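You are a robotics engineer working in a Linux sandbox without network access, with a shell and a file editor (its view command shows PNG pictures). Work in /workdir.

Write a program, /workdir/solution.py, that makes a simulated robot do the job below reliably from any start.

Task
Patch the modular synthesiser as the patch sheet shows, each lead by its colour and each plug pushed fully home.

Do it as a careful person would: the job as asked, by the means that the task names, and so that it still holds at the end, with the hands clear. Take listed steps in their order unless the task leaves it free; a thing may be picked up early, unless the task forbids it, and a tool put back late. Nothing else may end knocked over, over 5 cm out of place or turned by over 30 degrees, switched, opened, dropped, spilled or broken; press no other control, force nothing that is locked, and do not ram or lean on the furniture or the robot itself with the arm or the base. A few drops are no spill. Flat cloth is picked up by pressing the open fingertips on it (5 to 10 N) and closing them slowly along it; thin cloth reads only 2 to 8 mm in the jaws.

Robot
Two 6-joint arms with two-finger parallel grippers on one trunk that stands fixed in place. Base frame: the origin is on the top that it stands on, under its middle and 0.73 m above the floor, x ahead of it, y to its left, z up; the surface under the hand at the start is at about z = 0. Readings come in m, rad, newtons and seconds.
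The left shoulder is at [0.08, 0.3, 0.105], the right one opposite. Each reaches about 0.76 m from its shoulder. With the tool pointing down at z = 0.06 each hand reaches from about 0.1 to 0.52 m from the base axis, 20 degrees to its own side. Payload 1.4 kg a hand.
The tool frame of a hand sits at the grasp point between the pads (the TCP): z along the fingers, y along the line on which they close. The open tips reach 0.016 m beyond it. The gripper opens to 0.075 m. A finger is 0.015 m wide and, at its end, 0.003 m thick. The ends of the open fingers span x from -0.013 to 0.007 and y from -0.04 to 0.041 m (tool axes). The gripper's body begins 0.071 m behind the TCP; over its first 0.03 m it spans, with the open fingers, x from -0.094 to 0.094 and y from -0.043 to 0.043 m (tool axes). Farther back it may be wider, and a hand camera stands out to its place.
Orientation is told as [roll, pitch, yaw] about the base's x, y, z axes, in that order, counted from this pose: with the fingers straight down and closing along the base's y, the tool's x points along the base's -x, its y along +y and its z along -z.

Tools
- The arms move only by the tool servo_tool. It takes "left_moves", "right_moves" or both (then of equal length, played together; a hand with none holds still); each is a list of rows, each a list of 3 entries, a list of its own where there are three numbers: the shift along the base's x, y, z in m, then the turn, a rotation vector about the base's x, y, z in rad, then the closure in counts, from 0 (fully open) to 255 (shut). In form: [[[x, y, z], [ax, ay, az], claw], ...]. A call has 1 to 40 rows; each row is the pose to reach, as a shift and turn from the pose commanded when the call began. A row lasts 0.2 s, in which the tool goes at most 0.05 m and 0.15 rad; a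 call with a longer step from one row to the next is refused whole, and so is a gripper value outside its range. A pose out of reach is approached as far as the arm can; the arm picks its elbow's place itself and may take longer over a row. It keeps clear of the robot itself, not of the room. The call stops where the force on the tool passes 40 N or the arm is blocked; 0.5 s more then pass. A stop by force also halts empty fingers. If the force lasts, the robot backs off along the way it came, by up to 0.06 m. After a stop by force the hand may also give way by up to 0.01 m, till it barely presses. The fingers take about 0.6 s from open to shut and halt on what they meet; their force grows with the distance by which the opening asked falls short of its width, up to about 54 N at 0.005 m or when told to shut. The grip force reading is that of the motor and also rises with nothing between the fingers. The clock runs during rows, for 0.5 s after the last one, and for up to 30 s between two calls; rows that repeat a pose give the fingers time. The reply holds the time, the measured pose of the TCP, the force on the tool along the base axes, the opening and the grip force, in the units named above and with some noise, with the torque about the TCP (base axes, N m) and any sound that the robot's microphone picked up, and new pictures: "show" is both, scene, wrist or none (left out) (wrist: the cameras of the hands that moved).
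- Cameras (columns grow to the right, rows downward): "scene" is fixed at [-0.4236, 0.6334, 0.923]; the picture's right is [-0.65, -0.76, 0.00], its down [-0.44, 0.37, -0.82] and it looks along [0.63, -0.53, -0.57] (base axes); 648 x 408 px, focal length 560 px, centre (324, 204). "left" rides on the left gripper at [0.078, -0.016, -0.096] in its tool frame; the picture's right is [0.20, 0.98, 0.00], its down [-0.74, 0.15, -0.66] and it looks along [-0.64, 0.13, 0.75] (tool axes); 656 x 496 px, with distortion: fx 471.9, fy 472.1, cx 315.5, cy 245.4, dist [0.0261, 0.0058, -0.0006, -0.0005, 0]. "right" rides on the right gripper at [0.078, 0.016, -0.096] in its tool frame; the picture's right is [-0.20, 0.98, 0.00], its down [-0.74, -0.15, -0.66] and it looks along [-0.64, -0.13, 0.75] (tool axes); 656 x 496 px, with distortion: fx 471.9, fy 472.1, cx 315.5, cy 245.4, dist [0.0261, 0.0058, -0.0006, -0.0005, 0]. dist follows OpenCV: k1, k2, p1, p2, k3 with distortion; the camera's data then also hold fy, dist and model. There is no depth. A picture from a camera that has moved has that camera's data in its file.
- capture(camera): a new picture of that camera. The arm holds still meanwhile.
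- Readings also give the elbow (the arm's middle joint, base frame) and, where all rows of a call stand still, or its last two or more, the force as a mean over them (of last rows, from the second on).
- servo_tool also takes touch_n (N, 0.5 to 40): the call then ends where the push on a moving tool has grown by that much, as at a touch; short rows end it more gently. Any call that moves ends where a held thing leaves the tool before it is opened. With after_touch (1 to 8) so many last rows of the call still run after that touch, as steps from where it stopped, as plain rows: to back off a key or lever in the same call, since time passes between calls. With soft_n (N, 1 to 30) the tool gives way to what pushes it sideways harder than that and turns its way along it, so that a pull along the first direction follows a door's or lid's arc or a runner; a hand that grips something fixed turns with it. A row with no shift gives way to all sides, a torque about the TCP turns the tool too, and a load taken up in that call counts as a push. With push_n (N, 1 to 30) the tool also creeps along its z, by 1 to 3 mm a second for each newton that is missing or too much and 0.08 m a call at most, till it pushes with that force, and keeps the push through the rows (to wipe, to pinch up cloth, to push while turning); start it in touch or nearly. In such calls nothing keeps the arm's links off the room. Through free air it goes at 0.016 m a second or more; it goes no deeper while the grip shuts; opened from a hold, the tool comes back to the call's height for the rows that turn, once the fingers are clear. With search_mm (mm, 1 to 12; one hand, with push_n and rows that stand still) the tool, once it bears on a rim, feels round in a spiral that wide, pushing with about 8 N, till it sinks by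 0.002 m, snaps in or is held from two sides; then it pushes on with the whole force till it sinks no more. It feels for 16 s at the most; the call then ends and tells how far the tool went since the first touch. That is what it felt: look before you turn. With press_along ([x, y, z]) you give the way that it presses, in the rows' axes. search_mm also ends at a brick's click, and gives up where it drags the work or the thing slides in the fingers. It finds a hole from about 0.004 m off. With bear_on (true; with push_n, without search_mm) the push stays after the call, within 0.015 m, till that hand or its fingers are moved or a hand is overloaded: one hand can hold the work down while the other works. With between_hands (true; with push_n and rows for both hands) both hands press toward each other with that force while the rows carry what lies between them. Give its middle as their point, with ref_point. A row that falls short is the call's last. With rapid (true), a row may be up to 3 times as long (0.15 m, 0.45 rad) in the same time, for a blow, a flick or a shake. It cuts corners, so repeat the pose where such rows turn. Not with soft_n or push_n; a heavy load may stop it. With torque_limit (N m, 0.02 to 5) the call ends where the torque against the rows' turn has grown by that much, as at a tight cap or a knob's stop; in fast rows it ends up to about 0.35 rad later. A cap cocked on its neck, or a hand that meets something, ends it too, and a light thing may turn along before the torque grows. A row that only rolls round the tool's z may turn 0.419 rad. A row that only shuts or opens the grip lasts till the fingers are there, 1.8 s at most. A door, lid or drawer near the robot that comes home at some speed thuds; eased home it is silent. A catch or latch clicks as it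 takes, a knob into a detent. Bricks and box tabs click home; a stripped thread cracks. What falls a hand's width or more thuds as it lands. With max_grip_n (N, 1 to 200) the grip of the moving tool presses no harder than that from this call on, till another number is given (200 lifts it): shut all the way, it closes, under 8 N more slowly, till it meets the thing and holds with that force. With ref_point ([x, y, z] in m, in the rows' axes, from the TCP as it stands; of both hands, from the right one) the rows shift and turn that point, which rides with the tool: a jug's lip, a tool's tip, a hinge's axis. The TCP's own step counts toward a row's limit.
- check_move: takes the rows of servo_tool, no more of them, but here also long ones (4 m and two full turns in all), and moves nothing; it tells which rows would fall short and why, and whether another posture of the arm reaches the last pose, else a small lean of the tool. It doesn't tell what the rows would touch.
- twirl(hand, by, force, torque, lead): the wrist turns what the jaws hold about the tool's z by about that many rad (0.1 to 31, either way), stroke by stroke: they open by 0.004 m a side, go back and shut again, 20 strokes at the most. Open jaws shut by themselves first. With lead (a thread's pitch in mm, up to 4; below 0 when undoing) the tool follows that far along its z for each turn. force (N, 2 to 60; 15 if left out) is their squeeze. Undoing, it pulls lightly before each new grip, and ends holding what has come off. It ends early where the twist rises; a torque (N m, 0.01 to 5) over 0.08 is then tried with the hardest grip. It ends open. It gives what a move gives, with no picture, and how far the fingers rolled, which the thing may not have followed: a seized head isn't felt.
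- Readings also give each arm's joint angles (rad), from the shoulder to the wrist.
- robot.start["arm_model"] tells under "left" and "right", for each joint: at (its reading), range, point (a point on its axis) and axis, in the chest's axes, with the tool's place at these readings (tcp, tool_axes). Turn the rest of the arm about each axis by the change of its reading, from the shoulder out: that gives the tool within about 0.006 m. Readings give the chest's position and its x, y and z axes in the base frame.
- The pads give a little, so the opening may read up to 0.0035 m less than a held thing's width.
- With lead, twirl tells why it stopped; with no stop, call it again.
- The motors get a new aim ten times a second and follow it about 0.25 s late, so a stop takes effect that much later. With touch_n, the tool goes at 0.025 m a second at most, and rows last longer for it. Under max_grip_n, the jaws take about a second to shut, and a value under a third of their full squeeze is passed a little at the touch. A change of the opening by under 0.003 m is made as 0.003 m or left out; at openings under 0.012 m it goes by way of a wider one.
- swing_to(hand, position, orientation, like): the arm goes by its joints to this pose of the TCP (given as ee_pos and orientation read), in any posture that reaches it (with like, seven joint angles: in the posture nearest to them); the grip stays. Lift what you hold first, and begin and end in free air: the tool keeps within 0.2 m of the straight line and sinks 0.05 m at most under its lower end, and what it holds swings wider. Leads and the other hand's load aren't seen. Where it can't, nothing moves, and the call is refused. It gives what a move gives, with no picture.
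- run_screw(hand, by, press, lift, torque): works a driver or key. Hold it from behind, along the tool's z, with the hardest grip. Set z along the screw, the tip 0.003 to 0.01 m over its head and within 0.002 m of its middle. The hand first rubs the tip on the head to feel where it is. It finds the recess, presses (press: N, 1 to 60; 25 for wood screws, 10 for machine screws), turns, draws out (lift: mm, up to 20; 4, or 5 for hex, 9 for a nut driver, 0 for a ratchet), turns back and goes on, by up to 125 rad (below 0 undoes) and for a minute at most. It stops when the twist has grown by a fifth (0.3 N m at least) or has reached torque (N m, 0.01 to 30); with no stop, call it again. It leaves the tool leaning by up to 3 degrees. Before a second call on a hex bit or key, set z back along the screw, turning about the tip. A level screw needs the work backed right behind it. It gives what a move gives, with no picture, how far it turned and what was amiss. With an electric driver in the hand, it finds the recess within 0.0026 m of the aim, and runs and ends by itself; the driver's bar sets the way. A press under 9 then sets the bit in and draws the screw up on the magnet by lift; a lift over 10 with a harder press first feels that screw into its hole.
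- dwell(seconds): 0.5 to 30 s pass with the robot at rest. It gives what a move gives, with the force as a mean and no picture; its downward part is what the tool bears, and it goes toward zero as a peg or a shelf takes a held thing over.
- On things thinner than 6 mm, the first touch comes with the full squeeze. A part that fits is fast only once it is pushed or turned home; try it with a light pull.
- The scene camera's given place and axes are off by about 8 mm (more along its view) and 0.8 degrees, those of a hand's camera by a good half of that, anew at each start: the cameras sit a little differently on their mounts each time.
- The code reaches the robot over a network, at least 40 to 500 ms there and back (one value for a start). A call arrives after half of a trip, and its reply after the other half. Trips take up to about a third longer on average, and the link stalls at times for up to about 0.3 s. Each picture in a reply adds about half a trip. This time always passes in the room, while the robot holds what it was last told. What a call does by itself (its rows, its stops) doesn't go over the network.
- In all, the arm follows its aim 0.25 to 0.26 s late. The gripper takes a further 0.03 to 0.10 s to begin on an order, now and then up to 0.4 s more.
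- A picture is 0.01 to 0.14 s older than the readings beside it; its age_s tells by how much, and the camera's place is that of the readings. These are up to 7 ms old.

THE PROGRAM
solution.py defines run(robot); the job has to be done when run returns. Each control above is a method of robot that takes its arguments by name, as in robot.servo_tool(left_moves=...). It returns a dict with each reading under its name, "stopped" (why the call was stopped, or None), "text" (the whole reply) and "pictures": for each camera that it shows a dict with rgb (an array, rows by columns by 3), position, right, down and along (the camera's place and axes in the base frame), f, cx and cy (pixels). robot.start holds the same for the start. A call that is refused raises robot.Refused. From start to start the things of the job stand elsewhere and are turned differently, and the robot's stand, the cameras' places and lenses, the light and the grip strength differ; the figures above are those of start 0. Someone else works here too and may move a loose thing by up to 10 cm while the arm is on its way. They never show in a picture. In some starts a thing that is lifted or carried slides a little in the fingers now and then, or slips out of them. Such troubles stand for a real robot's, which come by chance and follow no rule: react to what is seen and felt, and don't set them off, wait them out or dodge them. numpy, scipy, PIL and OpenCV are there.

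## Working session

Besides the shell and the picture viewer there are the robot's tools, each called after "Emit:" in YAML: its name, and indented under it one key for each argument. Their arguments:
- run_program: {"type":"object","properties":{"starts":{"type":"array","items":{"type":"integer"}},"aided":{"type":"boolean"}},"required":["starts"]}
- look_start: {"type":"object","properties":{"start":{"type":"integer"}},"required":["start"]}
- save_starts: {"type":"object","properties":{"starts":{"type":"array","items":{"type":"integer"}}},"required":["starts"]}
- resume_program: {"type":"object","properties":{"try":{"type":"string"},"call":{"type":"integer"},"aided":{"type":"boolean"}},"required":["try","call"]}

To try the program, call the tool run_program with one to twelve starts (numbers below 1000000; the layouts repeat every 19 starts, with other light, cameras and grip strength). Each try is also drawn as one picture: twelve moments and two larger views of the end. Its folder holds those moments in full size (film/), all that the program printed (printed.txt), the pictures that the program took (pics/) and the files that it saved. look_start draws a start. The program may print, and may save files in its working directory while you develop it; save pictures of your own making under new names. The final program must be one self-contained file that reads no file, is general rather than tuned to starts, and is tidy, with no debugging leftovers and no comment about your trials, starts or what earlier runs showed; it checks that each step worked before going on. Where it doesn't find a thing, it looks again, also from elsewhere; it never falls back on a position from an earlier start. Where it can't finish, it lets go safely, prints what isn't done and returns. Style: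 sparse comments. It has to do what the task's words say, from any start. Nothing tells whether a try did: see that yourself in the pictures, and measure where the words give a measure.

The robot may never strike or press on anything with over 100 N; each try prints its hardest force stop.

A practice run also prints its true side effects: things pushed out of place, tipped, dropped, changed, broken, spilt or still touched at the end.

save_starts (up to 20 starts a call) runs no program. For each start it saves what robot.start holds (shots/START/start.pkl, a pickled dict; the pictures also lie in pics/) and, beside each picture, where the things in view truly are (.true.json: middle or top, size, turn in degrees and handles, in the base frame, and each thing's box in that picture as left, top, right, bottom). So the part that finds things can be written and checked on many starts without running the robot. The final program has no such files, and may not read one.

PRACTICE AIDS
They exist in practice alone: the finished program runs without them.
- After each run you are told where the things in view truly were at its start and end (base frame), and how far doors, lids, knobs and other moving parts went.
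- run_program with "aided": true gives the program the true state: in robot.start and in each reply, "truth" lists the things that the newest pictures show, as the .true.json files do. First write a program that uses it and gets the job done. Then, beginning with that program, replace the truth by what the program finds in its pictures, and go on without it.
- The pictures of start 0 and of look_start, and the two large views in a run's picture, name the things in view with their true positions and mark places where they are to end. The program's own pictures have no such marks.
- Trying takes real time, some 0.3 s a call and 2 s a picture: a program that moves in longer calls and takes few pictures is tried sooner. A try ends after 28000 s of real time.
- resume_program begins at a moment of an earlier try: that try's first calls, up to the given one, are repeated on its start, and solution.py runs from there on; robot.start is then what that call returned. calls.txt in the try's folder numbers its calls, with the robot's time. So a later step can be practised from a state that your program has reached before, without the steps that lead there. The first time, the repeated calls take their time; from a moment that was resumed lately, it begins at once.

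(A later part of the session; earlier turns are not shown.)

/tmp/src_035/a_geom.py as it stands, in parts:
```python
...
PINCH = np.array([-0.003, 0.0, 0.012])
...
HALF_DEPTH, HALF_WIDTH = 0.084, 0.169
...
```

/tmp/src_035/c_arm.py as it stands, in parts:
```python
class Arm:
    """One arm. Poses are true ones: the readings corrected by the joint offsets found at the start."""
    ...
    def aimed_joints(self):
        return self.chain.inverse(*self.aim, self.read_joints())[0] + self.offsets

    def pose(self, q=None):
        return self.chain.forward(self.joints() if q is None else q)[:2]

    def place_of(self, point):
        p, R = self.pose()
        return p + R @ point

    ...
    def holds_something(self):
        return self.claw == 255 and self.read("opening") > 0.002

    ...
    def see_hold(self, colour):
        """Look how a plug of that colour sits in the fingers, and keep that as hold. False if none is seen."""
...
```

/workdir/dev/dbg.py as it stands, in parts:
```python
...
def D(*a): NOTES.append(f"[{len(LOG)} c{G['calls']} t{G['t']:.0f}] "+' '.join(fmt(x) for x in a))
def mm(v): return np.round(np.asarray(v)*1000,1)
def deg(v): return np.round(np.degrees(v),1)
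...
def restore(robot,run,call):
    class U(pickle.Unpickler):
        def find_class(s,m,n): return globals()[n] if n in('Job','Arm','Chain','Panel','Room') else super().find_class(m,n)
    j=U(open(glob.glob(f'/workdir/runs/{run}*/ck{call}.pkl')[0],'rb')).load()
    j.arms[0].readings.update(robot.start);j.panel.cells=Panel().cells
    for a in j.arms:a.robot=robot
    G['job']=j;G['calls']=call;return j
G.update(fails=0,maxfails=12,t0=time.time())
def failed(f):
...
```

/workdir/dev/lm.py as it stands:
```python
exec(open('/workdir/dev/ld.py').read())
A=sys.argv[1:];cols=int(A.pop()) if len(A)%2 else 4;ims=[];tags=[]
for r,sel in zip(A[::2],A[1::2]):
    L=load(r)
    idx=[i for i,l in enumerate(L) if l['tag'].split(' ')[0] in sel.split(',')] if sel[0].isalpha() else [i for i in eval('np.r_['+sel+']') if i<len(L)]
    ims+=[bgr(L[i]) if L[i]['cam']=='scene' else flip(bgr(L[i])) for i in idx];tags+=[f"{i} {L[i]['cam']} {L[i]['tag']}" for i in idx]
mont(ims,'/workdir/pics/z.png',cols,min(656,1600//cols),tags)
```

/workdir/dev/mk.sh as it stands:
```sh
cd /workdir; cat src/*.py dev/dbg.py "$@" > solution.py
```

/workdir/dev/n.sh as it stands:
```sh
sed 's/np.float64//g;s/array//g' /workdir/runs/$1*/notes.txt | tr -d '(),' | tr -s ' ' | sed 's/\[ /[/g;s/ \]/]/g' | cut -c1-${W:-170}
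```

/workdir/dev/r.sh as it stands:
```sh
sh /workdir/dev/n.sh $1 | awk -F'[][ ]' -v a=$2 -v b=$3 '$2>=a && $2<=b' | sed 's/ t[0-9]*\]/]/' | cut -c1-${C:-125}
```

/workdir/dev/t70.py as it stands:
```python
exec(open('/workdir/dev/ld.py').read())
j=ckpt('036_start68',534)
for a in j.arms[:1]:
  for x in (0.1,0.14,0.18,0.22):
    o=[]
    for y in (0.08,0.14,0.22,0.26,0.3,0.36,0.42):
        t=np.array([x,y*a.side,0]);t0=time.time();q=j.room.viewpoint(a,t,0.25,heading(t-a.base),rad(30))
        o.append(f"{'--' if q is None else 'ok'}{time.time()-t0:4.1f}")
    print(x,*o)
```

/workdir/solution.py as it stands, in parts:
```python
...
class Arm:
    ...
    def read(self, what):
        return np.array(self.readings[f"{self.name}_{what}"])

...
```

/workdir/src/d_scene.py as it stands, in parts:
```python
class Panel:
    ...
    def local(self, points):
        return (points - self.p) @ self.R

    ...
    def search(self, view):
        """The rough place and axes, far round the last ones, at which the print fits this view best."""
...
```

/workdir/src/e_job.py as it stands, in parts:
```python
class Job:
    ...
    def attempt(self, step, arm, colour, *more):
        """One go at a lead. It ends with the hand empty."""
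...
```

View /workdir/pics/z.png

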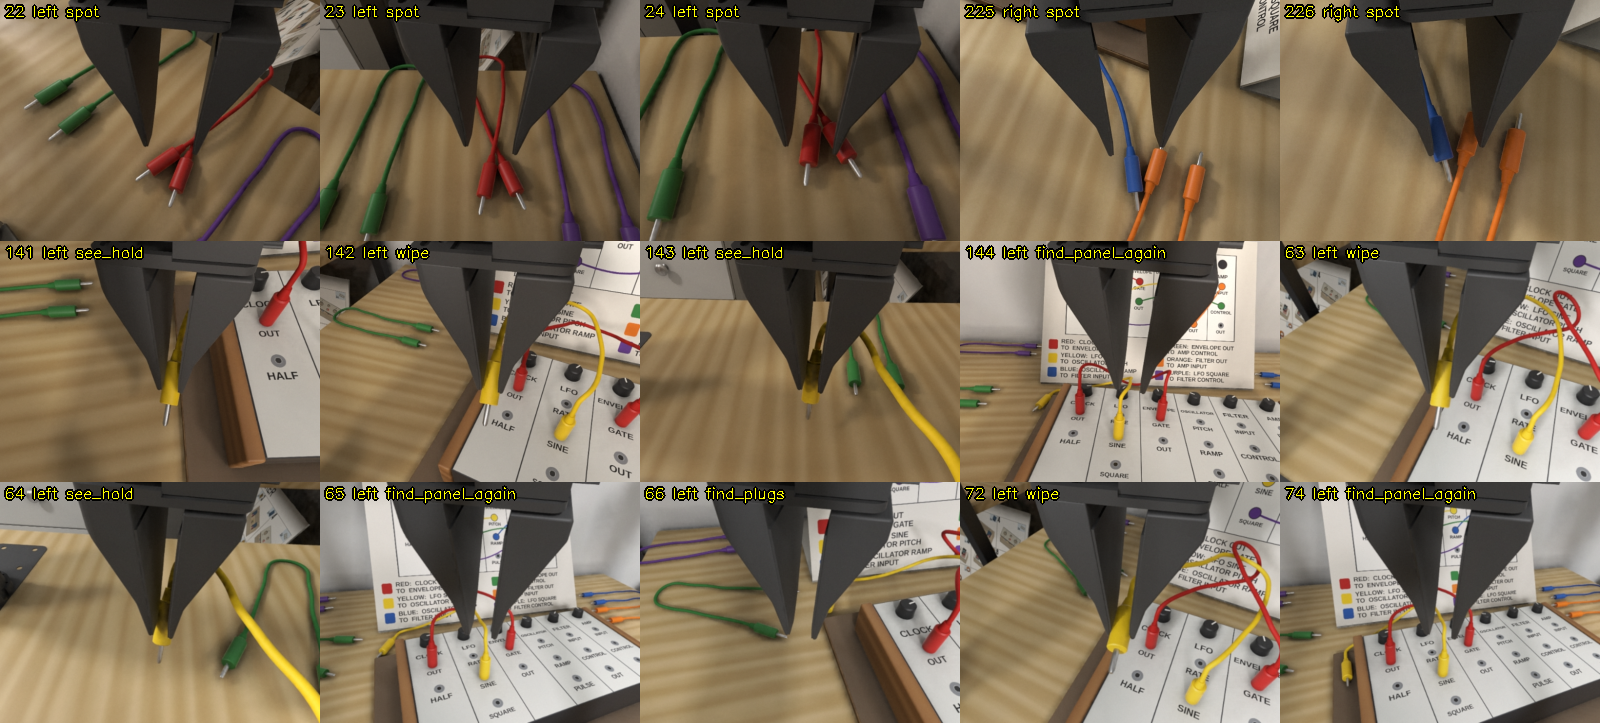

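```bash
cd /workdir; sed -i 's/maxfails=12/maxfails=24/' dev/dbg.py; grep -n "shallow" dev/s.py | cut -c1-200; sh dev/mk.sh; python3 -c "import ast;ast.parse(open('solution.py').read())"; python3 dev/t70.py | tail -1
```

```text
0.22 ok 0.3 ok 0.5 ok 0.0 ok 0.0 ok 0.0 ok 0.0 ok 0.0
```

Emit:
run_program:
  starts: [68,87,78,81,57,58,61,64]

```text
start 68: the program ran to its end; ended at 1246 s after 637 calls; force stops 0; side effects: none; picture: runs/037_start68/film.png
truly, at the start (base frame, m): red patch lead middle [0.419, 0.455, 0.004]; red patch plug middle [0.402, 0.353, 0.007], turned -177.0 degrees; red patch plug middle [0.439, 0.356, 0.006], turned 180.0 degrees; yellow patch lead middle [0.485, -0.376, 0.003]; yellow patch plug middle [0.503, -0.275, 0.006], turned 158.0 degrees; yellow patch plug middle [0.542, -0.291, 0.006], turned 158.0 degrees; blue patch lead middle [0.413, -0.375, 0.003]; blue patch plug middle [0.415, -0.272, 0.006], turned 167.0 degrees; blue patch plug middle [0.456, -0.282, 0.006], turned 167.0 degrees; green patch lead middle [0.368, 0.392, 0.005]; green patch plug middle [0.322, 0.299, 0.006], turned 166.0 degrees; green patch plug middle [0.363, 0.291, 0.006], turned 164.0 degrees; orange patch lead middle [0.332, -0.356, 0.003]; orange patch plug middle [0.32, -0.254, 0.006], turned 175.0 degrees; orange patch plug middle [0.362, -0.258, 0.006], turned 175.0 degrees; purple patch lead middle [0.486, 0.395, 0.003]
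truly, at the end (base frame, m): red patch lead middle [0.287, 0.119, 0.127]; red patch plug middle [0.259, 0.058, 0.063], turned 37.0 degrees; red patch plug middle [0.259, 0.162, 0.063], turned 107.0 degrees; yellow patch lead middle [0.289, 0.056, 0.096]; yellow patch plug middle [0.222, 0.11, 0.063], turned -105.0 degrees; yellow patch plug middle [0.259, 0.006, 0.063], turned -66.0 degrees; blue patch lead middle [0.269, 0.02, 0.125]; blue patch plug middle [0.222, 0.006, 0.063], turned -80.0 degrees; blue patch plug middle [0.258, -0.046, 0.063], turned -127.0 degrees; green patch lead middle [0.266, -0.015, 0.094]; green patch plug middle [0.222, 0.058, 0.063], turned -75.0 degrees; green patch plug middle [0.221, -0.098, 0.063], turned -161.0 degrees; orange patch lead middle [0.237, -0.1, 0.08]; orange patch plug middle [0.184, -0.046, 0.063], turned -121.0 degrees; orange patch plug middle [0.258, -0.098, 0.063], turned -22.0 degrees; purple patch lead middle [0.239, 0.028, 0.117]
12 seated; 2 fails

start 87: the program ran to its end; ended at 1432 s after 795 calls; force stops 0; side effects: none; picture: runs/037_start87/film.png
truly, at the start (base frame, m): red patch lead middle [0.419, 0.455, 0.004]; red patch plug middle [0.402, 0.353, 0.007], turned -177.0 degrees; red patch plug middle [0.439, 0.356, 0.006], turned 180.0 degrees; yellow patch lead middle [0.485, -0.376, 0.003]; yellow patch plug middle [0.503, -0.275, 0.006], turned 158.0 degrees; yellow patch plug middle [0.542, -0.291, 0.006], turned 158.0 degrees; blue patch lead middle [0.413, -0.375, 0.003]; blue patch plug middle [0.415, -0.272, 0.006], turned 167.0 degrees; blue patch plug middle [0.456, -0.282, 0.006], turned 167.0 degrees; green patch lead middle [0.368, 0.392,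 0.005]; green patch plug middle [0.363, 0.291, 0.006], turned 164.0 degrees; orange patch lead middle [0.332, -0.356, 0.003]; purple patch lead middle [0.486, 0.395, 0.003]; purple patch plug middle [0.489, 0.293, 0.006], turned -167.0 degrees; purple patch plug middle [0.529, 0.303, 0.006], turned -167.0 degrees; patch sheet middle [0.471, 0.017, 0.133], turned -90.0 degrees
truly, at the end (base frame, m): red patch lead middle [0.298, 0.115, 0.076]; red patch plug middle [0.258, 0.058, 0.063], turned 16.0 degrees; yellow patch lead middle [0.287, 0.057, 0.092]; yellow patch plug middle [0.258, 0.006, 0.063], turned -90.0 degrees; blue patch lead middle [0.282, 0.015, 0.115]; blue patch plug middle [0.221, 0.006, 0.064], turned -83.0 degrees; blue patch plug middle [0.258, -0.046, 0.063], turned -126.0 degrees; green patch lead middle [0.229, -0.009, 0.089]; green patch plug middle [0.221, -0.098, 0.063], turned 53.0 degrees; green patch plug middle [0.221, 0.058, 0.063], turned 169.0 degrees; orange patch lead middle [0.233, -0.101, 0.078]; orange patch plug middle [0.184, -0.046, 0.063], turned -122.0 degrees; orange patch plug middle [0.258, -0.098, 0.063], turned -51.0 degrees; purple patch lead middle [0.183, 0.0, 0.09]; purple patch plug middle [0.221, -0.046, 0.063], turned 52.0 degrees; cooler speed button middle [0.218, -0.681, 0.03], slid to -0.0 (shut 0.0, open 0.001)
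truly, parts that move: seventh cooler louvre turns from 0 (shut) to 35 (open) degrees: 0 at the start, 0 to 0 on the way, 0 at the end; cooler swing button slides from 0 (shut) to 1 (open) mm: -0 at the start, -0 to -0 on the way, -0 at the end; cooler speed button slides from 0 (shut) to 1 (open) mm: -0 at the start, -0 to -0 on the way, -0 at the end
12 seated; 5 fails

start 78: the program ran to its end; ended at 1590 s after 910 calls; force stops 0; side effects: none; picture: runs/037_start78/film.png
truly, at the start (base frame, m): red patch lead middle [0.421, 0.352, 0.003]; red patch plug middle [0.402, 0.251, 0.006], turned -179.0 degrees; red patch plug middle [0.444, 0.252, 0.006], turned -179.0 degrees; yellow patch lead middle [0.534, -0.461, 0.003]; yellow patch plug middle [0.496, -0.366, 0.006], turned -170.0 degrees; yellow patch plug middle [0.537, -0.359, 0.006], turned -170.0 degrees; blue patch lead middle [0.453, -0.415, 0.003]; blue patch plug middle [0.41, -0.322, 0.006], turned -167.0 degrees; blue patch plug middle [0.451, -0.312, 0.006], turned -167.0 degrees; green patch lead middle [0.329, 0.35, 0.003]; green patch plug middle [0.326, 0.247, 0.006], turned -170.0 degrees; green patch plug middle [0.367, 0.255, 0.006], turned -170.0 degrees; orange patch lead middle [0.353, -0.389, 0.003]; orange patch plug middle [0.332, -0.289, 0.006], turned 180.0 degrees; orange patch plug middle [0.374, -0.289, 0.006], turned -180.0 degrees; purple patch lead middle [0.558, 0.387, 0.003]
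truly, at the end (base frame, m): red patch lead middle [0.258, 0.022, 0.093]; red patch plug middle [0.224, 0.002, 0.063], turned 66.0 degrees; red patch plug middle [0.23, 0.105, 0.063], turned 103.0 degrees; yellow patch lead middle [0.249, -0.008, 0.087]; yellow patch plug middle [0.19, 0.055, 0.063], turned -49.0 degrees; yellow patch plug middle [0.221, -0.05, 0.063], turned -76.0 degrees; blue patch lead middle [0.249, -0.053, 0.098]; blue patch plug middle [0.184, -0.048, 0.063], turned -83.0 degrees; blue patch plug middle [0.218, -0.102, 0.063], turned -129.0 degrees; green patch lead middle [0.22, -0.061, 0.092]; green patch plug middle [0.178, -0.152, 0.063], turned 126.0 degrees; green patch plug middle [0.187, 0.003, 0.063], turned 123.0 degrees; orange patch lead middle [0.176, -0.163, 0.082]; orange patch plug middle [0.144, -0.098, 0.063], turned -106.0 degrees; orange patch plug middle [0.215, -0.154, 0.063], turned 15.0 degrees; purple patch lead middle [0.182, -0.041, 0.101]
12 seated; 9 fails

start 81: the program ran to its end; ended at 1592 s after 881 calls; force stops 0; side effects: none; picture: runs/037_start81/film.png
truly, at the start (base frame, m): red patch lead middle [0.392, 0.388, 0.005]; red patch plug middle [0.421, 0.291, 0.006], turned -153.0 degrees; red patch plug middle [0.451, 0.303, 0.006], turned -156.0 degrees; yellow patch lead middle [0.55, -0.411, 0.003]; yellow patch plug middle [0.501, -0.321, 0.006], turned -164.0 degrees; yellow patch plug middle [0.541, -0.309, 0.006], turned -164.0 degrees; blue patch lead middle [0.431, -0.412, 0.003]; blue patch plug middle [0.406, -0.313, 0.006], turned -178.0 degrees; blue patch plug middle [0.448, -0.311, 0.006], turned -178.0 degrees; green patch lead middle [0.376,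 0.329, 0.006]; green patch plug middle [0.33, 0.236, 0.006], turned 164.0 degrees; green patch plug middle [0.374, 0.227, 0.006], turned 169.0 degrees; orange patch lead middle [0.353, -0.389, 0.003]; orange patch plug middle [0.374, -0.289, 0.006], turned -180.0 degrees; purple patch lead middle [0.508, 0.389, 0.003]; purple patch plug middle [0.494, 0.288, 0.006], turned -176.0 degrees
truly, at the end (base frame, m): red patch lead middle [0.291, 0.051, 0.109]; red patch plug middle [0.248, -0.003, 0.063], turned 87.0 degrees; red patch plug middle [0.241, 0.101, 0.063], turned 120.0 degrees; yellow patch lead middle [0.255, -0.034, 0.091]; yellow patch plug middle [0.252, -0.055, 0.063], turned 75.0 degrees; yellow patch plug middle [0.208, 0.046, 0.063], turned 104.0 degrees; blue patch lead middle [0.257, -0.037, 0.086]; blue patch plug middle [0.214, -0.057, 0.063], turned -79.0 degrees; blue patch plug middle [0.255, -0.107, 0.063], turned -117.0 degrees; green patch lead middle [0.246, -0.071, 0.084]; green patch plug middle [0.211, -0.005, 0.063], turned -66.0 degrees; green patch plug middle [0.222, -0.161, 0.063], turned 139.0 degrees; orange patch lead middle [0.22, -0.16, 0.155]; orange patch plug middle [0.259, -0.159, 0.063], turned 8.0 degrees; orange patch plug middle [0.181, -0.112, 0.063], turned -128.0 degrees; purple patch lead middle [0.213, -0.055, 0.094]
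truly, parts that move: seventh cooler louvre turns from 0 (shut) to 35 (open) degrees: 0 at the start, 0 to 0 on the way, 0 at the end
12 seated; 7 fails

start 57: the program ran to its end; ended at 1462 s after 754 calls; force stops 0; side effects: none; picture: runs/037_start57/film.png
truly, at the start (base frame, m): red patch lead middle [0.497, 0.305, 0.003]; red patch plug middle [0.551, 0.219, 0.006], turned -158.0 degrees; yellow patch lead middle [0.601, -0.458, 0.004]; yellow patch plug middle [0.603, -0.36, 0.006], turned 163.0 degrees; yellow patch plug middle [0.644, -0.361, 0.006], turned 167.0 degrees; blue patch lead middle [0.55, -0.437, 0.004]; blue patch plug middle [0.518, -0.339, 0.006], turned -174.0 degrees; blue patch plug middle [0.56, -0.336, 0.006], turned -173.0 degrees; green patch lead middle [0.446, 0.31, 0.004]; green patch plug middle [0.427, 0.21, 0.006], turned 178.0 degrees; green patch plug middle [0.45, 0.211, 0.006], turned 173.0 degrees; orange patch lead middle [0.48, -0.47, 0.003]; orange patch plug middle [0.428, -0.382, 0.006], turned -161.0 degrees; orange patch plug middle [0.468, -0.368, 0.006], turned -161.0 degrees; purple patch lead middle [0.634, 0.3, 0.003]; purple patch plug middle [0.594, 0.206, 0.006], turned 169.0 degrees
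truly, at the end (base frame, m): red patch lead middle [0.377, -0.014, 0.093]; red patch plug middle [0.347, -0.037, 0.063], turned 93.0 degrees; red patch plug middle [0.339, 0.066, 0.063], turned 104.0 degrees; yellow patch lead middle [0.376, -0.047, 0.094]; yellow patch plug middle [0.306, 0.012, 0.063], turned -120.0 degrees; yellow patch plug middle [0.35, -0.089, 0.063], turned -84.0 degrees; blue patch lead middle [0.319, -0.166, 0.084]; blue patch plug middle [0.314, -0.092, 0.063], turned -84.0 degrees; blue patch plug middle [0.354, -0.141, 0.063], turned -123.0 degrees; green patch lead middle [0.341, -0.112, 0.09]; green patch plug middle [0.31, -0.04, 0.063], turned -83.0 degrees; green patch plug middle [0.321, -0.196, 0.063], turned 116.0 degrees; orange patch lead middle [0.302, -0.209, 0.097]; orange patch plug middle [0.28, -0.147, 0.063], turned -137.0 degrees; orange patch plug middle [0.358, -0.193, 0.063], turned -158.0 degrees; purple patch lead middle [0.282, -0.097, 0.093]
truly, parts that move: seventh cooler louvre turns from 0 (shut) to 35 (open) degrees: 0 at the start, 0 to 0 on the way, 0 at the end
12 seated; 7 fails

start 58: the program ran to its end; ended at 1398 s after 841 calls; force stops 0; side effects: none; picture: runs/037_start58/film.png
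truly, at the start (base frame, m): red patch lead middle [0.497, 0.434, 0.003]; red patch plug middle [0.48, 0.333, 0.006], turned -178.0 degrees; red patch plug middle [0.522, 0.334, 0.006], turned -178.0 degrees; yellow patch lead middle [0.597, -0.288, 0.003]; blue patch lead middle [0.523, -0.294, 0.003]; blue patch plug middle [0.479, -0.201, 0.006], turned -166.0 degrees; blue patch plug middle [0.52, -0.191, 0.006], turned -166.0 degrees; green patch lead middle [0.362, 0.477, 0.003]; green patch plug middle [0.377, 0.376, 0.006], turned -160.0 degrees; green patch plug middle [0.416, 0.39, 0.006], turned -160.0 degrees; orange patch lead middle [0.428, -0.337, 0.003]; orange patch plug middle [0.385, -0.244, 0.006], turned -167.0 degrees; orange patch plug middle [0.426, -0.235, 0.006], turned -167.0 degrees; purple patch lead middle [0.596, 0.453, 0.003]; purple patch plug middle [0.557, 0.359, 0.006], turned 169.0 degrees; purple patch plug middle [0.598, 0.351, 0.006], turned 169.0 degrees
truly, at the end (base frame, m): red patch lead middle [0.289, 0.144, 0.093]; red patch plug middle [0.265, 0.126, 0.063], turned 76.0 degrees; red patch plug middle [0.262, 0.229, 0.063], turned 104.0 degrees; yellow patch lead middle [0.241, 0.124, 0.098]; yellow patch plug middle [0.266, 0.074, 0.063], turned 62.0 degrees; yellow patch plug middle [0.226, 0.177, 0.063], turned 161.0 degrees; blue patch lead middle [0.25, -0.009, 0.098]; blue patch plug middle [0.229, 0.072, 0.063], turned -78.0 degrees; blue patch plug middle [0.268, 0.022, 0.063], turned -111.0 degrees; green patch lead middle [0.262, 0.066, 0.088]; green patch plug middle [0.232, -0.031, 0.063], turned 130.0 degrees; green patch plug middle [0.228, 0.124, 0.063], turned 127.0 degrees; orange patch lead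 middle [0.254, -0.041, 0.086]; orange patch plug middle [0.194, 0.019, 0.064], turned -130.0 degrees; orange patch plug middle [0.269, -0.03, 0.063], turned 2.0 degrees; purple patch lead middle [0.248, 0.099, 0.109]
truly, parts that move: cooler swing button slides from 0 (shut) to 1 (open) mm: -0 at the start, -0 to -0 on the way, -0 at the end
12 seated; 4 fails

start 61: the program ran to its end; ended at 1265 s after 745 calls; force stops 0; side effects: none; picture: runs/037_start61/film.png
truly, at the start (base frame, m): red patch lead middle [0.476, 0.348, 0.003]; red patch plug middle [0.466, 0.246, 0.006], turned -174.0 degrees; red patch plug middle [0.508, 0.251, 0.006], turned -174.0 degrees; yellow patch lead middle [0.548, -0.384, 0.003]; yellow patch plug middle [0.545, -0.282, 0.006], turned 170.0 degrees; yellow patch plug middle [0.586, -0.289, 0.006], turned 170.0 degrees; blue patch lead middle [0.492, -0.397, 0.003]; blue patch plug middle [0.46, -0.3, 0.006], turned -173.0 degrees; blue patch plug middle [0.502, -0.295, 0.006], turned -173.0 degrees; green patch lead middle [0.386, 0.371, 0.003]; green patch plug middle [0.368, 0.27, 0.006], turned -178.0 degrees; green patch plug middle [0.41, 0.271, 0.006], turned -178.0 degrees; orange patch lead middle [0.391, -0.428, 0.003]; orange patch plug middle [0.38, -0.326, 0.006], turned 174.0 degrees; orange patch plug middle [0.422, -0.33, 0.006], turned 174.0 degrees; purple patch lead middle [0.586, 0.337, 0.003]
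truly, at the end (base frame, m): red patch lead middle [0.305, 0.056, 0.097]; red patch plug middle [0.265, 0.001, 0.063], turned 94.0 degrees; red patch plug middle [0.251, 0.104, 0.063], turned 99.0 degrees; yellow patch lead middle [0.268, -0.011, 0.103]; yellow patch plug middle [0.221, 0.047, 0.063], turned 82.0 degrees; blue patch lead middle [0.244, -0.12, 0.083]; blue patch plug middle [0.279, -0.102, 0.063], turned -102.0 degrees; blue patch plug middle [0.235, -0.056, 0.063], turned -153.0 degrees; green patch lead middle [0.261, -0.066, 0.091]; green patch plug middle [0.228, -0.004, 0.063], turned -86.0 degrees; orange patch lead middle [0.262, -0.156, 0.082]; orange patch plug middle [0.205, -0.113, 0.063], turned -110.0 degrees; orange patch plug middle [0.285, -0.154, 0.063], turned -8.0 degrees; purple patch lead middle [0.25, -0.027, 0.108]; purple patch plug middle [0.184, 0.042, 0.063], turned 117.0 degrees; cooler speed button middle [0.268, -0.731, 0.03], slid to -0.0 (shut 0.0, open 0.001)
truly, parts that move: cooler speed button slides from 0 (shut) to 1 (open) mm: -0 at the start, -0 to -0 on the way, -0 at the end
12 seated; 3 fails

start 64: the program ran to its end; ended at 1495 s after 843 calls; force stops 0; side effects: none; picture: runs/037_start64/film.png
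truly, at the start (base frame, m): red patch lead middle [0.463, 0.427, 0.003]; red patch plug middle [0.466, 0.325, 0.006], turned -166.0 degrees; red patch plug middle [0.506, 0.335, 0.006], turned -166.0 degrees; yellow patch lead middle [0.545, -0.344, 0.006]; yellow patch plug middle [0.57, -0.239, 0.006], turned 158.0 degrees; yellow patch plug middle [0.609, -0.269, 0.006], turned 156.0 degrees; blue patch lead middle [0.525, -0.341, 0.003]; blue patch plug middle [0.456, -0.271, 0.006], turned -150.0 degrees; blue patch plug middle [0.495, -0.237, 0.006], turned -158.0 degrees; green patch lead middle [0.364, 0.437, 0.003]; green patch plug middle [0.37, 0.335, 0.006], turned -165.0 degrees; green patch plug middle [0.41, 0.346, 0.006], turned -165.0 degrees; orange patch lead middle [0.398, -0.29, 0.003]; orange patch plug middle [0.385, -0.188, 0.006], turned 175.0 degrees; orange patch plug middle [0.427, -0.191, 0.006], turned 175.0 degrees; purple patch lead middle [0.532, 0.505, 0.003]
truly, at the end (base frame, m): red patch lead middle [0.33, 0.121, 0.098]; red patch plug middle [0.298, 0.098, 0.063], turned 99.0 degrees; red patch plug middle [0.293, 0.202, 0.063], turned 104.0 degrees; yellow patch lead middle [0.32, 0.1, 0.099]; yellow patch plug middle [0.301, 0.046, 0.063], turned -115.0 degrees; yellow patch plug middle [0.258, 0.148, 0.063], turned -89.0 degrees; blue patch lead middle [0.269, -0.017, 0.091]; blue patch plug middle [0.303, -0.006, 0.063], turned -113.0 degrees; blue patch plug middle [0.263, 0.045, 0.063], turned -156.0 degrees; green patch lead middle [0.27, 0.031, 0.084]; green patch plug middle [0.261, 0.097, 0.063], turned -45.0 degrees; green patch plug middle [0.269, -0.059, 0.063], turned 95.0 degrees; orange patch lead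 middle [0.255, -0.065, 0.144]; orange patch plug middle [0.229, -0.009, 0.063], turned -126.0 degrees; purple patch lead middle [0.235, 0.038, 0.091]; purple patch plug middle [0.266, -0.007, 0.063], turned 77.0 degrees
12 seated; 7 fails
```

```bash
cd /workdir; F=1 python3 dev/s.py 037 | grep "FAIL\|==" | cut -c1-200; grep -c deeper runs/037*/notes.txt | tr '\n' ' '
```

```text
== 037_start57 12 seated; 7 fails
189 yellow p61 f9 R2 FAIL
210 yellow p71 f H68-none R2 FAIL
551 orange p172 f H46-none R2 FAIL
557 orange p175 f H76/2 l l l g10.6 (-4,13,98° s28) W (-6,12,40° s25) I13az62... @2.0 v1.. @2.5 v-2... @3.5 v1 <left the tool> RS lostFalse R0 FAIL
614 orange p196 f f f R0 FAIL
622 orange p200 f13 R1 FAIL
650 orange p214 f4 R0 FAIL
== 037_start58 12 seated; 4 fails
331 green p115 f H60/1 l g10.6 (1,16,62°) W <left the tool> RS (-14,0,38° s19) R0 FAIL
469 blue p159 f H76/2 l staged g10.6 (-2,15,62°) W <left the tool> RS (-13,4,23° s17) R1 FAIL
556 purple p190 f H68/1 H68/1 l staged g10.6 (-1,17,60°) W (-6,22,34°) I4az29.... @1.5 v-5 P31 (-4,20,32°) I4az9.... stir... @0.7 v-4 v-8 P31 (-5,20,33°) <oor> RS TRAVEL (-5,20,32°) laid R6 FAIL
752 orange p251 f H60/0 l l g10.6 (-5,11,74°) W (-5,10,57°) W (-6,7,44°) W (-9,8,41°) laid R3 FAIL
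== 037_start61 12 seated; 3 fails
273 yellow p94 f H68/1 l g10.9 (1,16,60°) W <left the tool> RS (-15,-1,45° s18) R1 FAIL
654 orange p217 f H68/1 l staged g10.7 (2,16,62°) W <left the tool> RS (-15,1,38° s19) R3 FAIL
677 orange p224 f f H84/2 l g10.7 (-2,16,82°) W <left the tool> RS <left the tool> RS (-14,-1,38° s19) R0 FAIL
== 037_start64 12 seated; 7 fails
154 yellow p52 f f H60/0 l g10.7 (-1,14,67°) W <left the tool> RS (-16,1,43° s19) R1 FAIL
180 yellow p60 f H60/0 l g10.7 (1,15,66°) W <left the tool> RS (-13,3,25° s19) R0 FAIL
203 yellow p67 f H60/0 l g10.7 (1,15,60°) W <left the tool> RS (-19,6,44° s20) R1 FAIL
226 yellow p74 f H60/0 l g10.7 (0,15,64°) W <left the tool> RS (-10,7,43° s19) R1 FAIL
286 yellow p92 f H84/3 H84/5 l l l l l? staged deeper g0.0 R1 FAIL
316 yellow p100 f H-90/9 l g10.4 laid R0 FAIL
564 purple p174 f H76/2 H76/2 l staged g10.7 (-2,19,60°) W <left the tool> RS (-14,-0,35° s19) R1 FAIL
== 037_start68 12 seated; 2 fails
83 red p33 f H76/2 H76/2 l l l? staged g2.1 laid R2 FAIL
534 orange p170 f H68/1 l staged g10.8 (1,16,61°) W <left the tool> RS (-15,-0,41° s19) R3 FAIL
== 037_start78 12 seated; 9 fails
242 green p78 f H60/0 l g10.9 (1,16,62°) W <left the tool> RS (-9,2,56° s18) R1 FAIL
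446 purple p140 f f H84/4 l g10.9 (0,15,84°) W <left the tool> RS (-12,-3,37° s17) R1 FAIL
577 orange p179 f f H76/2 H84/2 l g10.9 (-2,14,80°) W (-7,15,42°) I13az69... <oor> RS stir..... <oor> RS stir.. <left the tool> RS @2.4 <oor> RS lostFalse R2 FAIL
628 orange p199 f6 H60/5 l l staged shallow g10.1 (-4,19,52°) W <left the tool> RS (-11,-2,30° s19) R3 FAIL
683 orange p212 f H60/0 l g10.9 (-3,16,66°) W <left the tool> RS (-14,-0,40° s18) R2 FAIL
705 orange p219 f H60/0 l g10.9 (-3,17,66°) W <left the tool> RS (-12,0,28° s18) R3 FAIL
727 orange p226 f H60/0 l g10.5 (-2,15,65°) W <left the tool> RS (-14,-1,41° s18) R4 FAIL
749 orange p233 f H76/1 l g10.9 (-6,16,65°) W (-9,18,44°) W <left the tool> RS (-11,-2,30° s18) R4 FAIL i i i i
789 orange p246 f H32/0 H92/5 l l l l l? g10.9 (-1,15,71°) W <left the tool> RS (-8,-2,21° s18) R2 FAIL
== 037_start81 12 seated; 7 fails
149 yellow p50 f H60/0 l g10.8 (2,15,69°) W <left the tool> RS (-14,-2,39° s16) R3 FAIL
173 yellow p57 f H60-none R1 FAIL
179 yellow p60 f H60-none R0 FAIL
185 yellow p63 f f H60/0 l g10.6 (5,14,70°) W <left the tool> RS (-6,6,26° s17) R1 FAIL
210 yellow p71 f H60/0 l g10.8 (-0,17,57°) W <left the tool> RS (-8,12,40° s16) R0 FAIL
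280 yellow p93 f H76/2 l? staged deeper g0.0 R1 FAIL
315 green p99 f H60/0 l g10.6 (-2,16,58°) W <left the tool> RS (-13,4,21° s18) R4 FAIL
== 037_start87 12 seated; 5 fails
108 red p41 f f H76/3 l l? staged g1.2 R1 FAIL
222 yellow p72 f H46/0 H76/1 l l l l g10.7 (-0,17,66°) W <left the tool> RS (-12,-1,34° s18) R1 FAIL
359 green p113 f H60-none R1 FAIL
365 green p116 f f H68/1 H76/2 l g10.7 (-1,16,79°) W <left the tool> RS (-10,2,21° s19) R0 FAIL
619 purple p204 f H46/1 l l l l retreat R1 FAIL
runs/037_start57/notes.txt:0 runs/037_start58/notes.txt:0 runs/037_start61/notes.txt:0 runs/037_start64/notes.txt:1 runs/037_start68/notes.txt:0 runs/037_start78/notes.txt:0 runs/037_start81/notes.txt:1 runs/037_start87/notes.txt:0 
```

```bash
cd /workdir; cat > dev/t71.py <<'E'
import re,sys,glob,numpy as np
rows=[]
for f in sorted(sum((glob.glob(f'/workdir/runs/{p}*/notes.txt') for p in sys.argv[1:]),[])):
    N=open(f).read().split('\n');h=None;o=[]
    for i,n in enumerate(N):
        m=re.search(r'\] hold \[(.*?)\] \[(.*?)\] (\S+) \[.*?\] (\S+)',n)
        if m: h=[*map(float,m[1].split()),float(m[2].split()[0]),float(m[4])*1e3]
        if '] wipe ' in n and 'found [' in n:
            w=[x for x in N[i+1:i+5] if 'wiped' in x]
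            if not w: continue
            r=re.search(r'row (\d+)',N[i+1]) if 'left the tool' in N[i+1] else None
            g=w[0].split()[-2:]
            o.append(f"X{r[1]}" if r else g[0])
    print(f.split('/')[-2],*o)
E
python3 dev/t71.py 03[2-7]
```

```text
032_start27 4.7 4.9
032_start40 4.8 4.8
032_start7 4.9 5.3
033_start44
033_start46
033_start48
034_start16 4.2 5.3 X16 X15 5.0 4.5 5.5 4.5 4.5 2.8 36.7 5.5 4.4 4.1 4.7 4.3
034_start18 4.2 4.9 5.1 4.9 5.1 3.9 4.7 4.4 5.5 4.4 4.6 5.6
034_start26 5.5 4.9 5.7 5.1 5.2 X13 4.3 4.4 5.6 5.6 5.1 4.7 5.7
034_start46 4.1 4.2 3.7 4.6 3.9 3.0 4.2 4.2 4.5 4.3 4.9 3.4
034_start59 4.9 5.1 4.8 4.9 5.6 4.0 4.4 5.2 4.7 4.4 5.5 4.1 4.6
035_start43
035_start49 4.6 4.3 4.7 4.6 5.4 4.6 5.4 5.4 X13 4.4 4.8 5.0 5.1 4.7 5.4 5.3 5.7
035_start55 4.7 5.0 5.1 4.9 6.0 5.0 5.2 4.7 4.1 5.0 4.5 4.5 3.3
035_start60 4.6 5.2 6.1 5.3 5.5 5.3 6.0 4.5 6.5 5.5 4.7 4.4 4.5 4.8
036_start43 5.1 5.1 3.0 2.7 X15 4.4 4.5 4.9 5.4 4.7 5.1 4.0 4.7 5.1
036_start63 5.2 4.2 5.5 4.4 4.0 4.9 5.1 5.9 5.2 5.0 5.8 3.5 4.4
036_start65 4.4 5.4 4.5 3.7 5.4 4.3 4.4 5.0 5.3 4.8 5.2 3.3
036_start67 5.4 5.2 5.1 3.7 4.6 5.4 3.9 4.6 5.1 3.8 4.7 3.7
036_start68 5.5 4.8 4.9 4.7 4.9 X15 5.3 5.5 6.2
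036_start72 4.9 4.8 3.9 4.5 5.4 5.1 4.5 4.4 4.9 4.7 4.7 5.0 5.3
037_start57 4.5 5.4 4.2 5.4 4.2 4.8 5.0 5.0 4.6 4.5 4.0 1.8 5.4
037_start58 4.6 5.9 5.2 4.4 X14 2.4 5.3 5.0 X14 4.7 5.2 5.3 5.4 5.3 5.2 5.0 4.2
037_start61 4.7 4.2 3.6 X14 4.1 4.6 4.0 4.5 4.8 4.7 4.3 4.7 X13 X14 3.7
037_start64 4.9 4.1 X13 X13 X13 0.3 5.5 4.2 4.6 5.2 5.5 5.5 1.9 5.2 4.7 5.1 4.7
037_start68 5.4 4.9 3.9 4.2 4.1 5.5 5.4 5.0 4.6 4.9 5.1 X14 3.3 5.0
037_start78 4.9 5.4 4.4 5.6 X14 3.4 4.6 5.3 3.6 5.0 X16 4.4 4.7 4.9 X13 X13 X13 X13 2.6 X12 X13 5.1
037_start81 4.8 4.9 X14 X13 X14 5.2 X13 3.9 4.9 4.9 2.7 4.4 4.5 4.8 5.0 5.2
037_start87 4.6 3.8 5.2 X13 4.6 4.8 X14 4.0 4.8 4.4 5.3 5.4 4.0 4.8 5.0
```

```bash
cd /workdir; C=170 sh dev/r.sh 037_start64 63 66;  C=170 sh dev/r.sh 037_start64 70 73; python3 dev/lm.py 037_start64 56,57,63,64,70,71,77,78 037_start78 215,216,222,223 037_start58 118,119 037_start68 174 5
```

```text
[63 c191] hold [1.4 0.4 15.2] [65.7 -0.8] 35.1 [1. 1. 1. 0. 0.] 0.0107 
[64 c194] wipe 0.0 [5. 20.] 26 found [-1.5 1.2 -2.8]
[64 c197] said stopped in row 13 left hand: the held thing left the tool; the commanded pose is now the measured one []
[64 c197] RESYNC 20 [0.1 -0.9 -0.3]
[64 c197] wiped [3.4 11.4 -5.] 6.3 [0.1 -0.9 -0.3] 12.3 0.0
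[65 c199] hold [-13.4 0.2 3.4] [24.6 0.2] 19 [0. 0. 0. 0. 0.] 0.0 
[66 c203] refind [0.2 -0.1 -1.3]
[66 c203] FAIL real 546.8 cpu 68.29
[66 c203] CHECKPOINT 203 yellow
[70 c214] hold [1.4 0.6 15.] [60. -0.5] 38.1 [1. 1. 1. 0. 0.] 0.0107 
[71 c217] wipe 0.0 [5. 15.] 26 found [-2. 1.1 -2.7]
[71 c220] said stopped in row 13 left hand: the held thing left the tool; the commanded pose is now the measured one []
[71 c220] RESYNC 20.4 [-0.3 1.2 -0.6]
[71 c220] wiped [4.9 12.1 -3.3] 6.5 [-0.3 1.2 -0.6] 18.9 0.0
[72 c222] hold [-19.2 -0.1 5.8] [43.7 0.7] 19.5 [0. 0. 0. 0. 0.] 0.0 
[73 c226] refind [-0.3 -0.5 -1.5]
[73 c226] FAIL real 621.2 cpu 75.09
[73 c226] CHECKPOINT 226 yellow
```

View /workdir/pics/z.png

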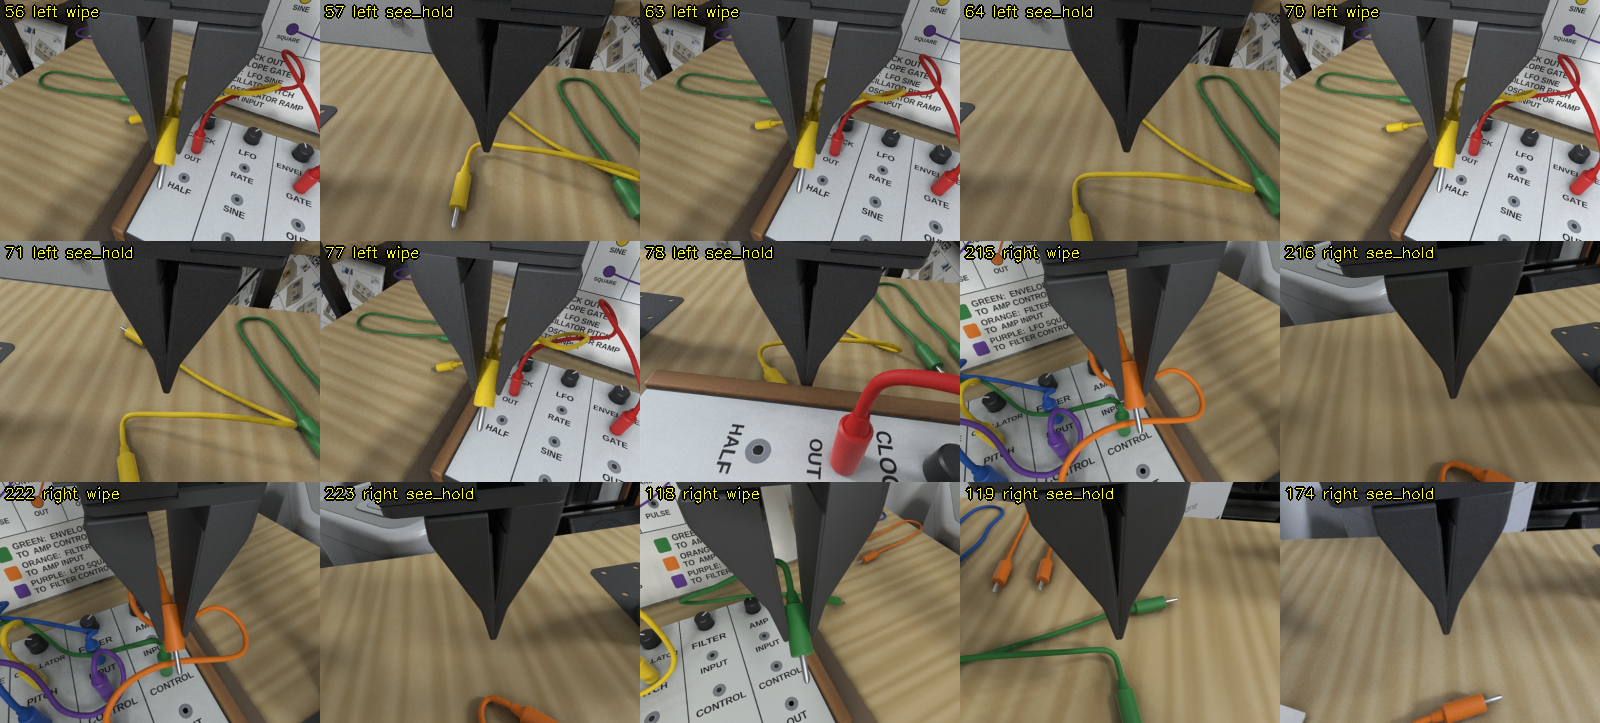

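```bash
cd /workdir; cat > dev/t72.py <<'E'
import re,sys,glob,numpy as np
np.set_printoptions(precision=1,suppress=True,linewidth=200)
def table(*ps):
  rows=[]
  for f in sorted(sum((glob.glob(f'/workdir/runs/{p}*/notes.txt') for p in ps),[])):
    N=open(f).read().split('\n');h=None
    def H(n):
        m=re.search(r'\] hold \[(.*?)\] \[(.*?)\] (\S+) \[.*?\] (\S+)',n)
        return m and [*map(float,m[1].split()),float(m[2].split()[0]),float(m[4])*1e3]
    for i,n in enumerate(N):
        h=H(n) or h
        m=re.search(r'\] wipe (\S+) \[(.*?)\] (\S+) found \[',n)
        if m:
            w=[x for x in N[i+1:i+5] if 'wiped' in x];a=[H(x) for x in N[i+1:i+8] if H(x)]
            if not w or not a: continue
            s=np.radians(h[3]);d=np.array([h[0]+3,h[2]-12])
            rows.append([int(f.split('/')[-2][:3]),int(f.split('start')[1].split('/')[0]),h[3],d@[np.sin(s),np.cos(s)],d@[-np.cos(s),np.sin(s)],h[4],*map(float,m[2].split()),a[0][4]<9.5,a[0][0],a[0][2],a[0][3],a[0][4],int(n[1:].split()[0])])
  return np.array(rows)
if __name__=='__main__':
    T=table(*sys.argv[1:]);print(len(T),T[:,8].sum())
    for name,k,edges in (('run',0,range(28,45)),('slant',2,[30,50,56,60,64,68,72,78,84,100]),('along',3,[-9,0,2,4,5,6,7,9,20]),('out',4,[-9,-2,0,1,2,3,4,6,20]),('open',5,[8,10.35,10.55,10.65,10.75,10.85,12]),('obl',6,[0,6,13,21,50]),('first',7,[0,6,12,14,17,19.9,21])):
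        print(name,*[f"{a}:{T[m,8].sum():.0f}/{m.sum()}" for a,b in zip(edges,edges[1:]) for m in [(T[:,k]>=a)&(T[:,k]<b)] if m.any()],sep='  ')
    for a,b in ((50,60),(60,66),(66,72),(72,80),(80,100)):
        for r in (T[:,0]<37,T[:,0]>=37):
            m=(T[:,2]>=a)&(T[:,2]<b)&r;k=m&(T[:,8]==0);print(a,f"{T[m,8].sum():.0f}/{m.sum()}",'after',T[k,9:13].mean(0),T[k,9:13].std(0),end='   ')
        print()
E
python3 dev/t72.py 02[89] 03
```

```text
Traceback (most recent call last):
  File "/workdir/dev/t72.py", line 20, in <module>
    T=table(*sys.argv[1:]);print(len(T),T[:,8].sum())
                                        ~^^^^^
IndexError: too many indices for array: array is 1-dimensional, but 2 were indexed
```

```bash
cd /workdir; grep -h "\] wipe " runs/037_start64/notes.txt | head -1; sed -i "s|m=re.search(r'\\\\\] wipe .*|m=re.search(r'\\\\] wipe \\\\((\\\\S+), array\\\\(\\\\[(.*?)\\\\]\\\\)\\\\) (\\\\S+) found \\\\[',n)|; s/\*map(float,m\[2\].split()),a\[0\]\[4\]/*map(float,m[2].split(',')),a[0][4]/" dev/t72.py; python3 dev/t72.py 02[89] 03
```

```text
[26 c61 t108] wipe (0.0, array([ 5., 20.])) 26 found [-0.8  0.6 -2.4]
494 58.0
run  28:4/72  29:7/44  31:10/60  32:0/6  34:5/66  35:1/44  36:3/73  37:28/129
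slant  30:3/19  50:1/15  56:5/75  60:13/124  64:14/97  68:7/56  72:4/47  78:7/43  84:4/17
along  -9:5/34  0:13/69  2:16/125  4:9/80  5:7/81  6:3/49  7:1/37  9:3/18
out  -9:1/18  -2:4/39  0:3/35  1:10/64  2:7/68  3:9/80  4:9/108  6:15/81
open  8:19/53  10.35:2/68  10.55:15/194  10.65:9/70  10.75:3/61  10.85:10/48
obl  0:39/355  6:13/107  13:6/30  21:0/2
first  0:3/27  6:2/22  12:14/104  14:8/107  17:7/51  19.9:24/183
50 3/76 after [-4.9 19.6 34.8 10.6] [2.1 4.3 8.2 0.2]   50 3/14 after [-3.9 19.6 30.8 10.6] [2.4 5.8 8.  0.3]   
60 7/126 after [-4.3 20.1 33.  10.6] [2.1 4.  4.6 0.2]   60 13/47 after [-4.9 20.4 33.2 10.6] [1.5 3.  4.6 0.2]   
66 8/72 after [-4.4 20.2 32.1 10.6] [1.8 2.5 4.6 0.2]   66 6/32 after [-4.8 19.5 34.1 10.6] [2.2 3.3 4.3 0.2]   
72 5/45 after [-4.4 20.7 33.5 10.6] [1.6 2.8 4.2 0.2]   72 1/15 after [-5.2 18.7 36.  10.6] [1.7 2.9 6.7 0.3]   
80 5/31 after [-4.6 20.5 33.8 10.6] [1.9 3.2 5.  0.2]   80 4/16 after [-4.9 20.6 33.1 10.6] [2.2 2.6 6.7 0.3]   
```

```bash
cd /workdir; cat > dev/x38.py <<'E'

_send2=Arm.send
def send2(self,path,claw=None,**o):
    path=list(path)
    if sys._getframe(1).f_code.co_name=='wipe' and G.get('light'):
        G['light']=0;j=G['job']
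        for q in [self.aimed_joints()]+path:
            _send2(self,[q]);h=self.hold.copy();self.see_hold(G['colour']);self.hold=h
            D('   row',mm(j.panel.local(self.place_of(PINCH))-[0,HALF_WIDTH*self.side,0]),deg(np.arcsin(-self.pose()[1][2,0])),self.read('contact_force'),self.read('gripper_force'))
            if not self.holds_something(): break
        return True
    if o.get('max_grip_n',200)<20: G['light']=1
    return _send2(self,path,claw,**o)
Arm.send=send2
def main(robot):
    j=restore(robot,'037_start64',154)
    j.carry=lambda *a:(_ for _ in ()).throw(ValueError('x'))
    for k in range(2): j.attempt(j.advance,j.arms[0],'yellow')
E
sh dev/mk.sh dev/x38.py
```

```text
(no output)
```

Emit:
resume_program:
  try: "037_start64"
  call: 154

```text
start 64: the program ran to its end; ended at 271 s after 0 calls; force stops 0; side effects: none; picture: runs/038_start64/film.png
truly, at the start (base frame, m): red patch lead middle [0.463, 0.427, 0.003]; red patch plug middle [0.466, 0.325, 0.006], turned -166.0 degrees; red patch plug middle [0.506, 0.335, 0.006], turned -166.0 degrees; yellow patch lead middle [0.545, -0.344, 0.006]; yellow patch plug middle [0.57, -0.239, 0.006], turned 158.0 degrees; yellow patch plug middle [0.609, -0.269, 0.006], turned 156.0 degrees; blue patch lead middle [0.525, -0.341, 0.003]; blue patch plug middle [0.456, -0.271, 0.006], turned -150.0 degrees; blue patch plug middle [0.495, -0.237, 0.006], turned -158.0 degrees; green patch lead middle [0.364, 0.437, 0.003]; green patch plug middle [0.37, 0.335, 0.006], turned -165.0 degrees; green patch plug middle [0.41, 0.346, 0.006], turned -165.0 degrees; orange patch lead middle [0.398, -0.29, 0.003]; orange patch plug middle [0.385, -0.188, 0.006], turned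 175.0 degrees; orange patch plug middle [0.427, -0.191, 0.006], turned 175.0 degrees; purple patch lead middle [0.532, 0.505, 0.003]
truly, at the end (base frame, m): red patch lead middle [0.339, 0.152, 0.126]; red patch plug middle [0.298, 0.099, 0.063], turned 90.0 degrees; red patch plug middle [0.293, 0.203, 0.063], turned 109.0 degrees; yellow patch lead middle [0.243, 0.39, 0.012]; yellow patch plug middle [0.162, 0.359, 0.008], turned 101.0 degrees; blue patch lead middle [0.526, -0.34, 0.003]; blue patch plug middle [0.456, -0.271, 0.006], turned -150.0 degrees; blue patch plug middle [0.495, -0.237, 0.006], turned -155.0 degrees; green patch lead middle [0.364, 0.437, 0.003]; green patch plug middle [0.37, 0.335, 0.006], turned -165.0 degrees; green patch plug middle [0.41, 0.346, 0.006], turned -165.0 degrees; orange patch lead middle [0.398, -0.29, 0.003]; orange patch plug middle [0.385, -0.188, 0.006], turned 175.0 degrees; orange patch plug middle [0.427, -0.191, 0.006], turned 175.0 degrees; purple patch lead middle [0.532, 0.505, 0.003]; purple patch plug middle [0.541, 0.403, 0.006], turned -163.0 degrees
Traceback (most recent call last):
  File "solution.py", line 1855, in run
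    try: main(Counting(robot))
         ~~~~^^^^^^^^^^^^^^^^^
  File "solution.py", line 1876, in main
    for k in range(2): j.attempt(j.advance,j.arms[0],'yellow')
                       ~~~~~~~~~^^^^^^^^^^^^^^^^^^^^^^^^^^^^^^
  File "solution.py", line 1680, in attempt
    checkpoint(colour) #DBG
    ~~~~~~~~~~^^^^^^^^
  File "solution.py", line 1830, in checkpoint
    pickle.dump(j,open(f"ck{G['calls']}.pkl",'wb'));D('CHECKPOINT',G['calls'],tag)
    ~~~~~~~~~~~^^^^^^^^^^^^^^^^^^^^^^^^^^^^^^^^^^^^
AttributeError: Can't get local object 'main.<locals>.<lambda>'
```

```bash
cd /workdir; grep "\] hold\|row \[\|left the" runs/038*/notes.txt | sed 's/ c[0-9]* t[0-9]*//; s/  */ /g; s/\[[01][^]]*\. *[0-9]* *\] 0\.0/ 0.0/' | cut -c1-70 | paste - - | head -40
```

```text
(no output)
```

```bash
cd /workdir; sed -i 's/    j.carry=lambda/    Job.carry=lambda/' dev/x38.py; sh dev/mk.sh dev/x38.py
```

```text
(no output)
```

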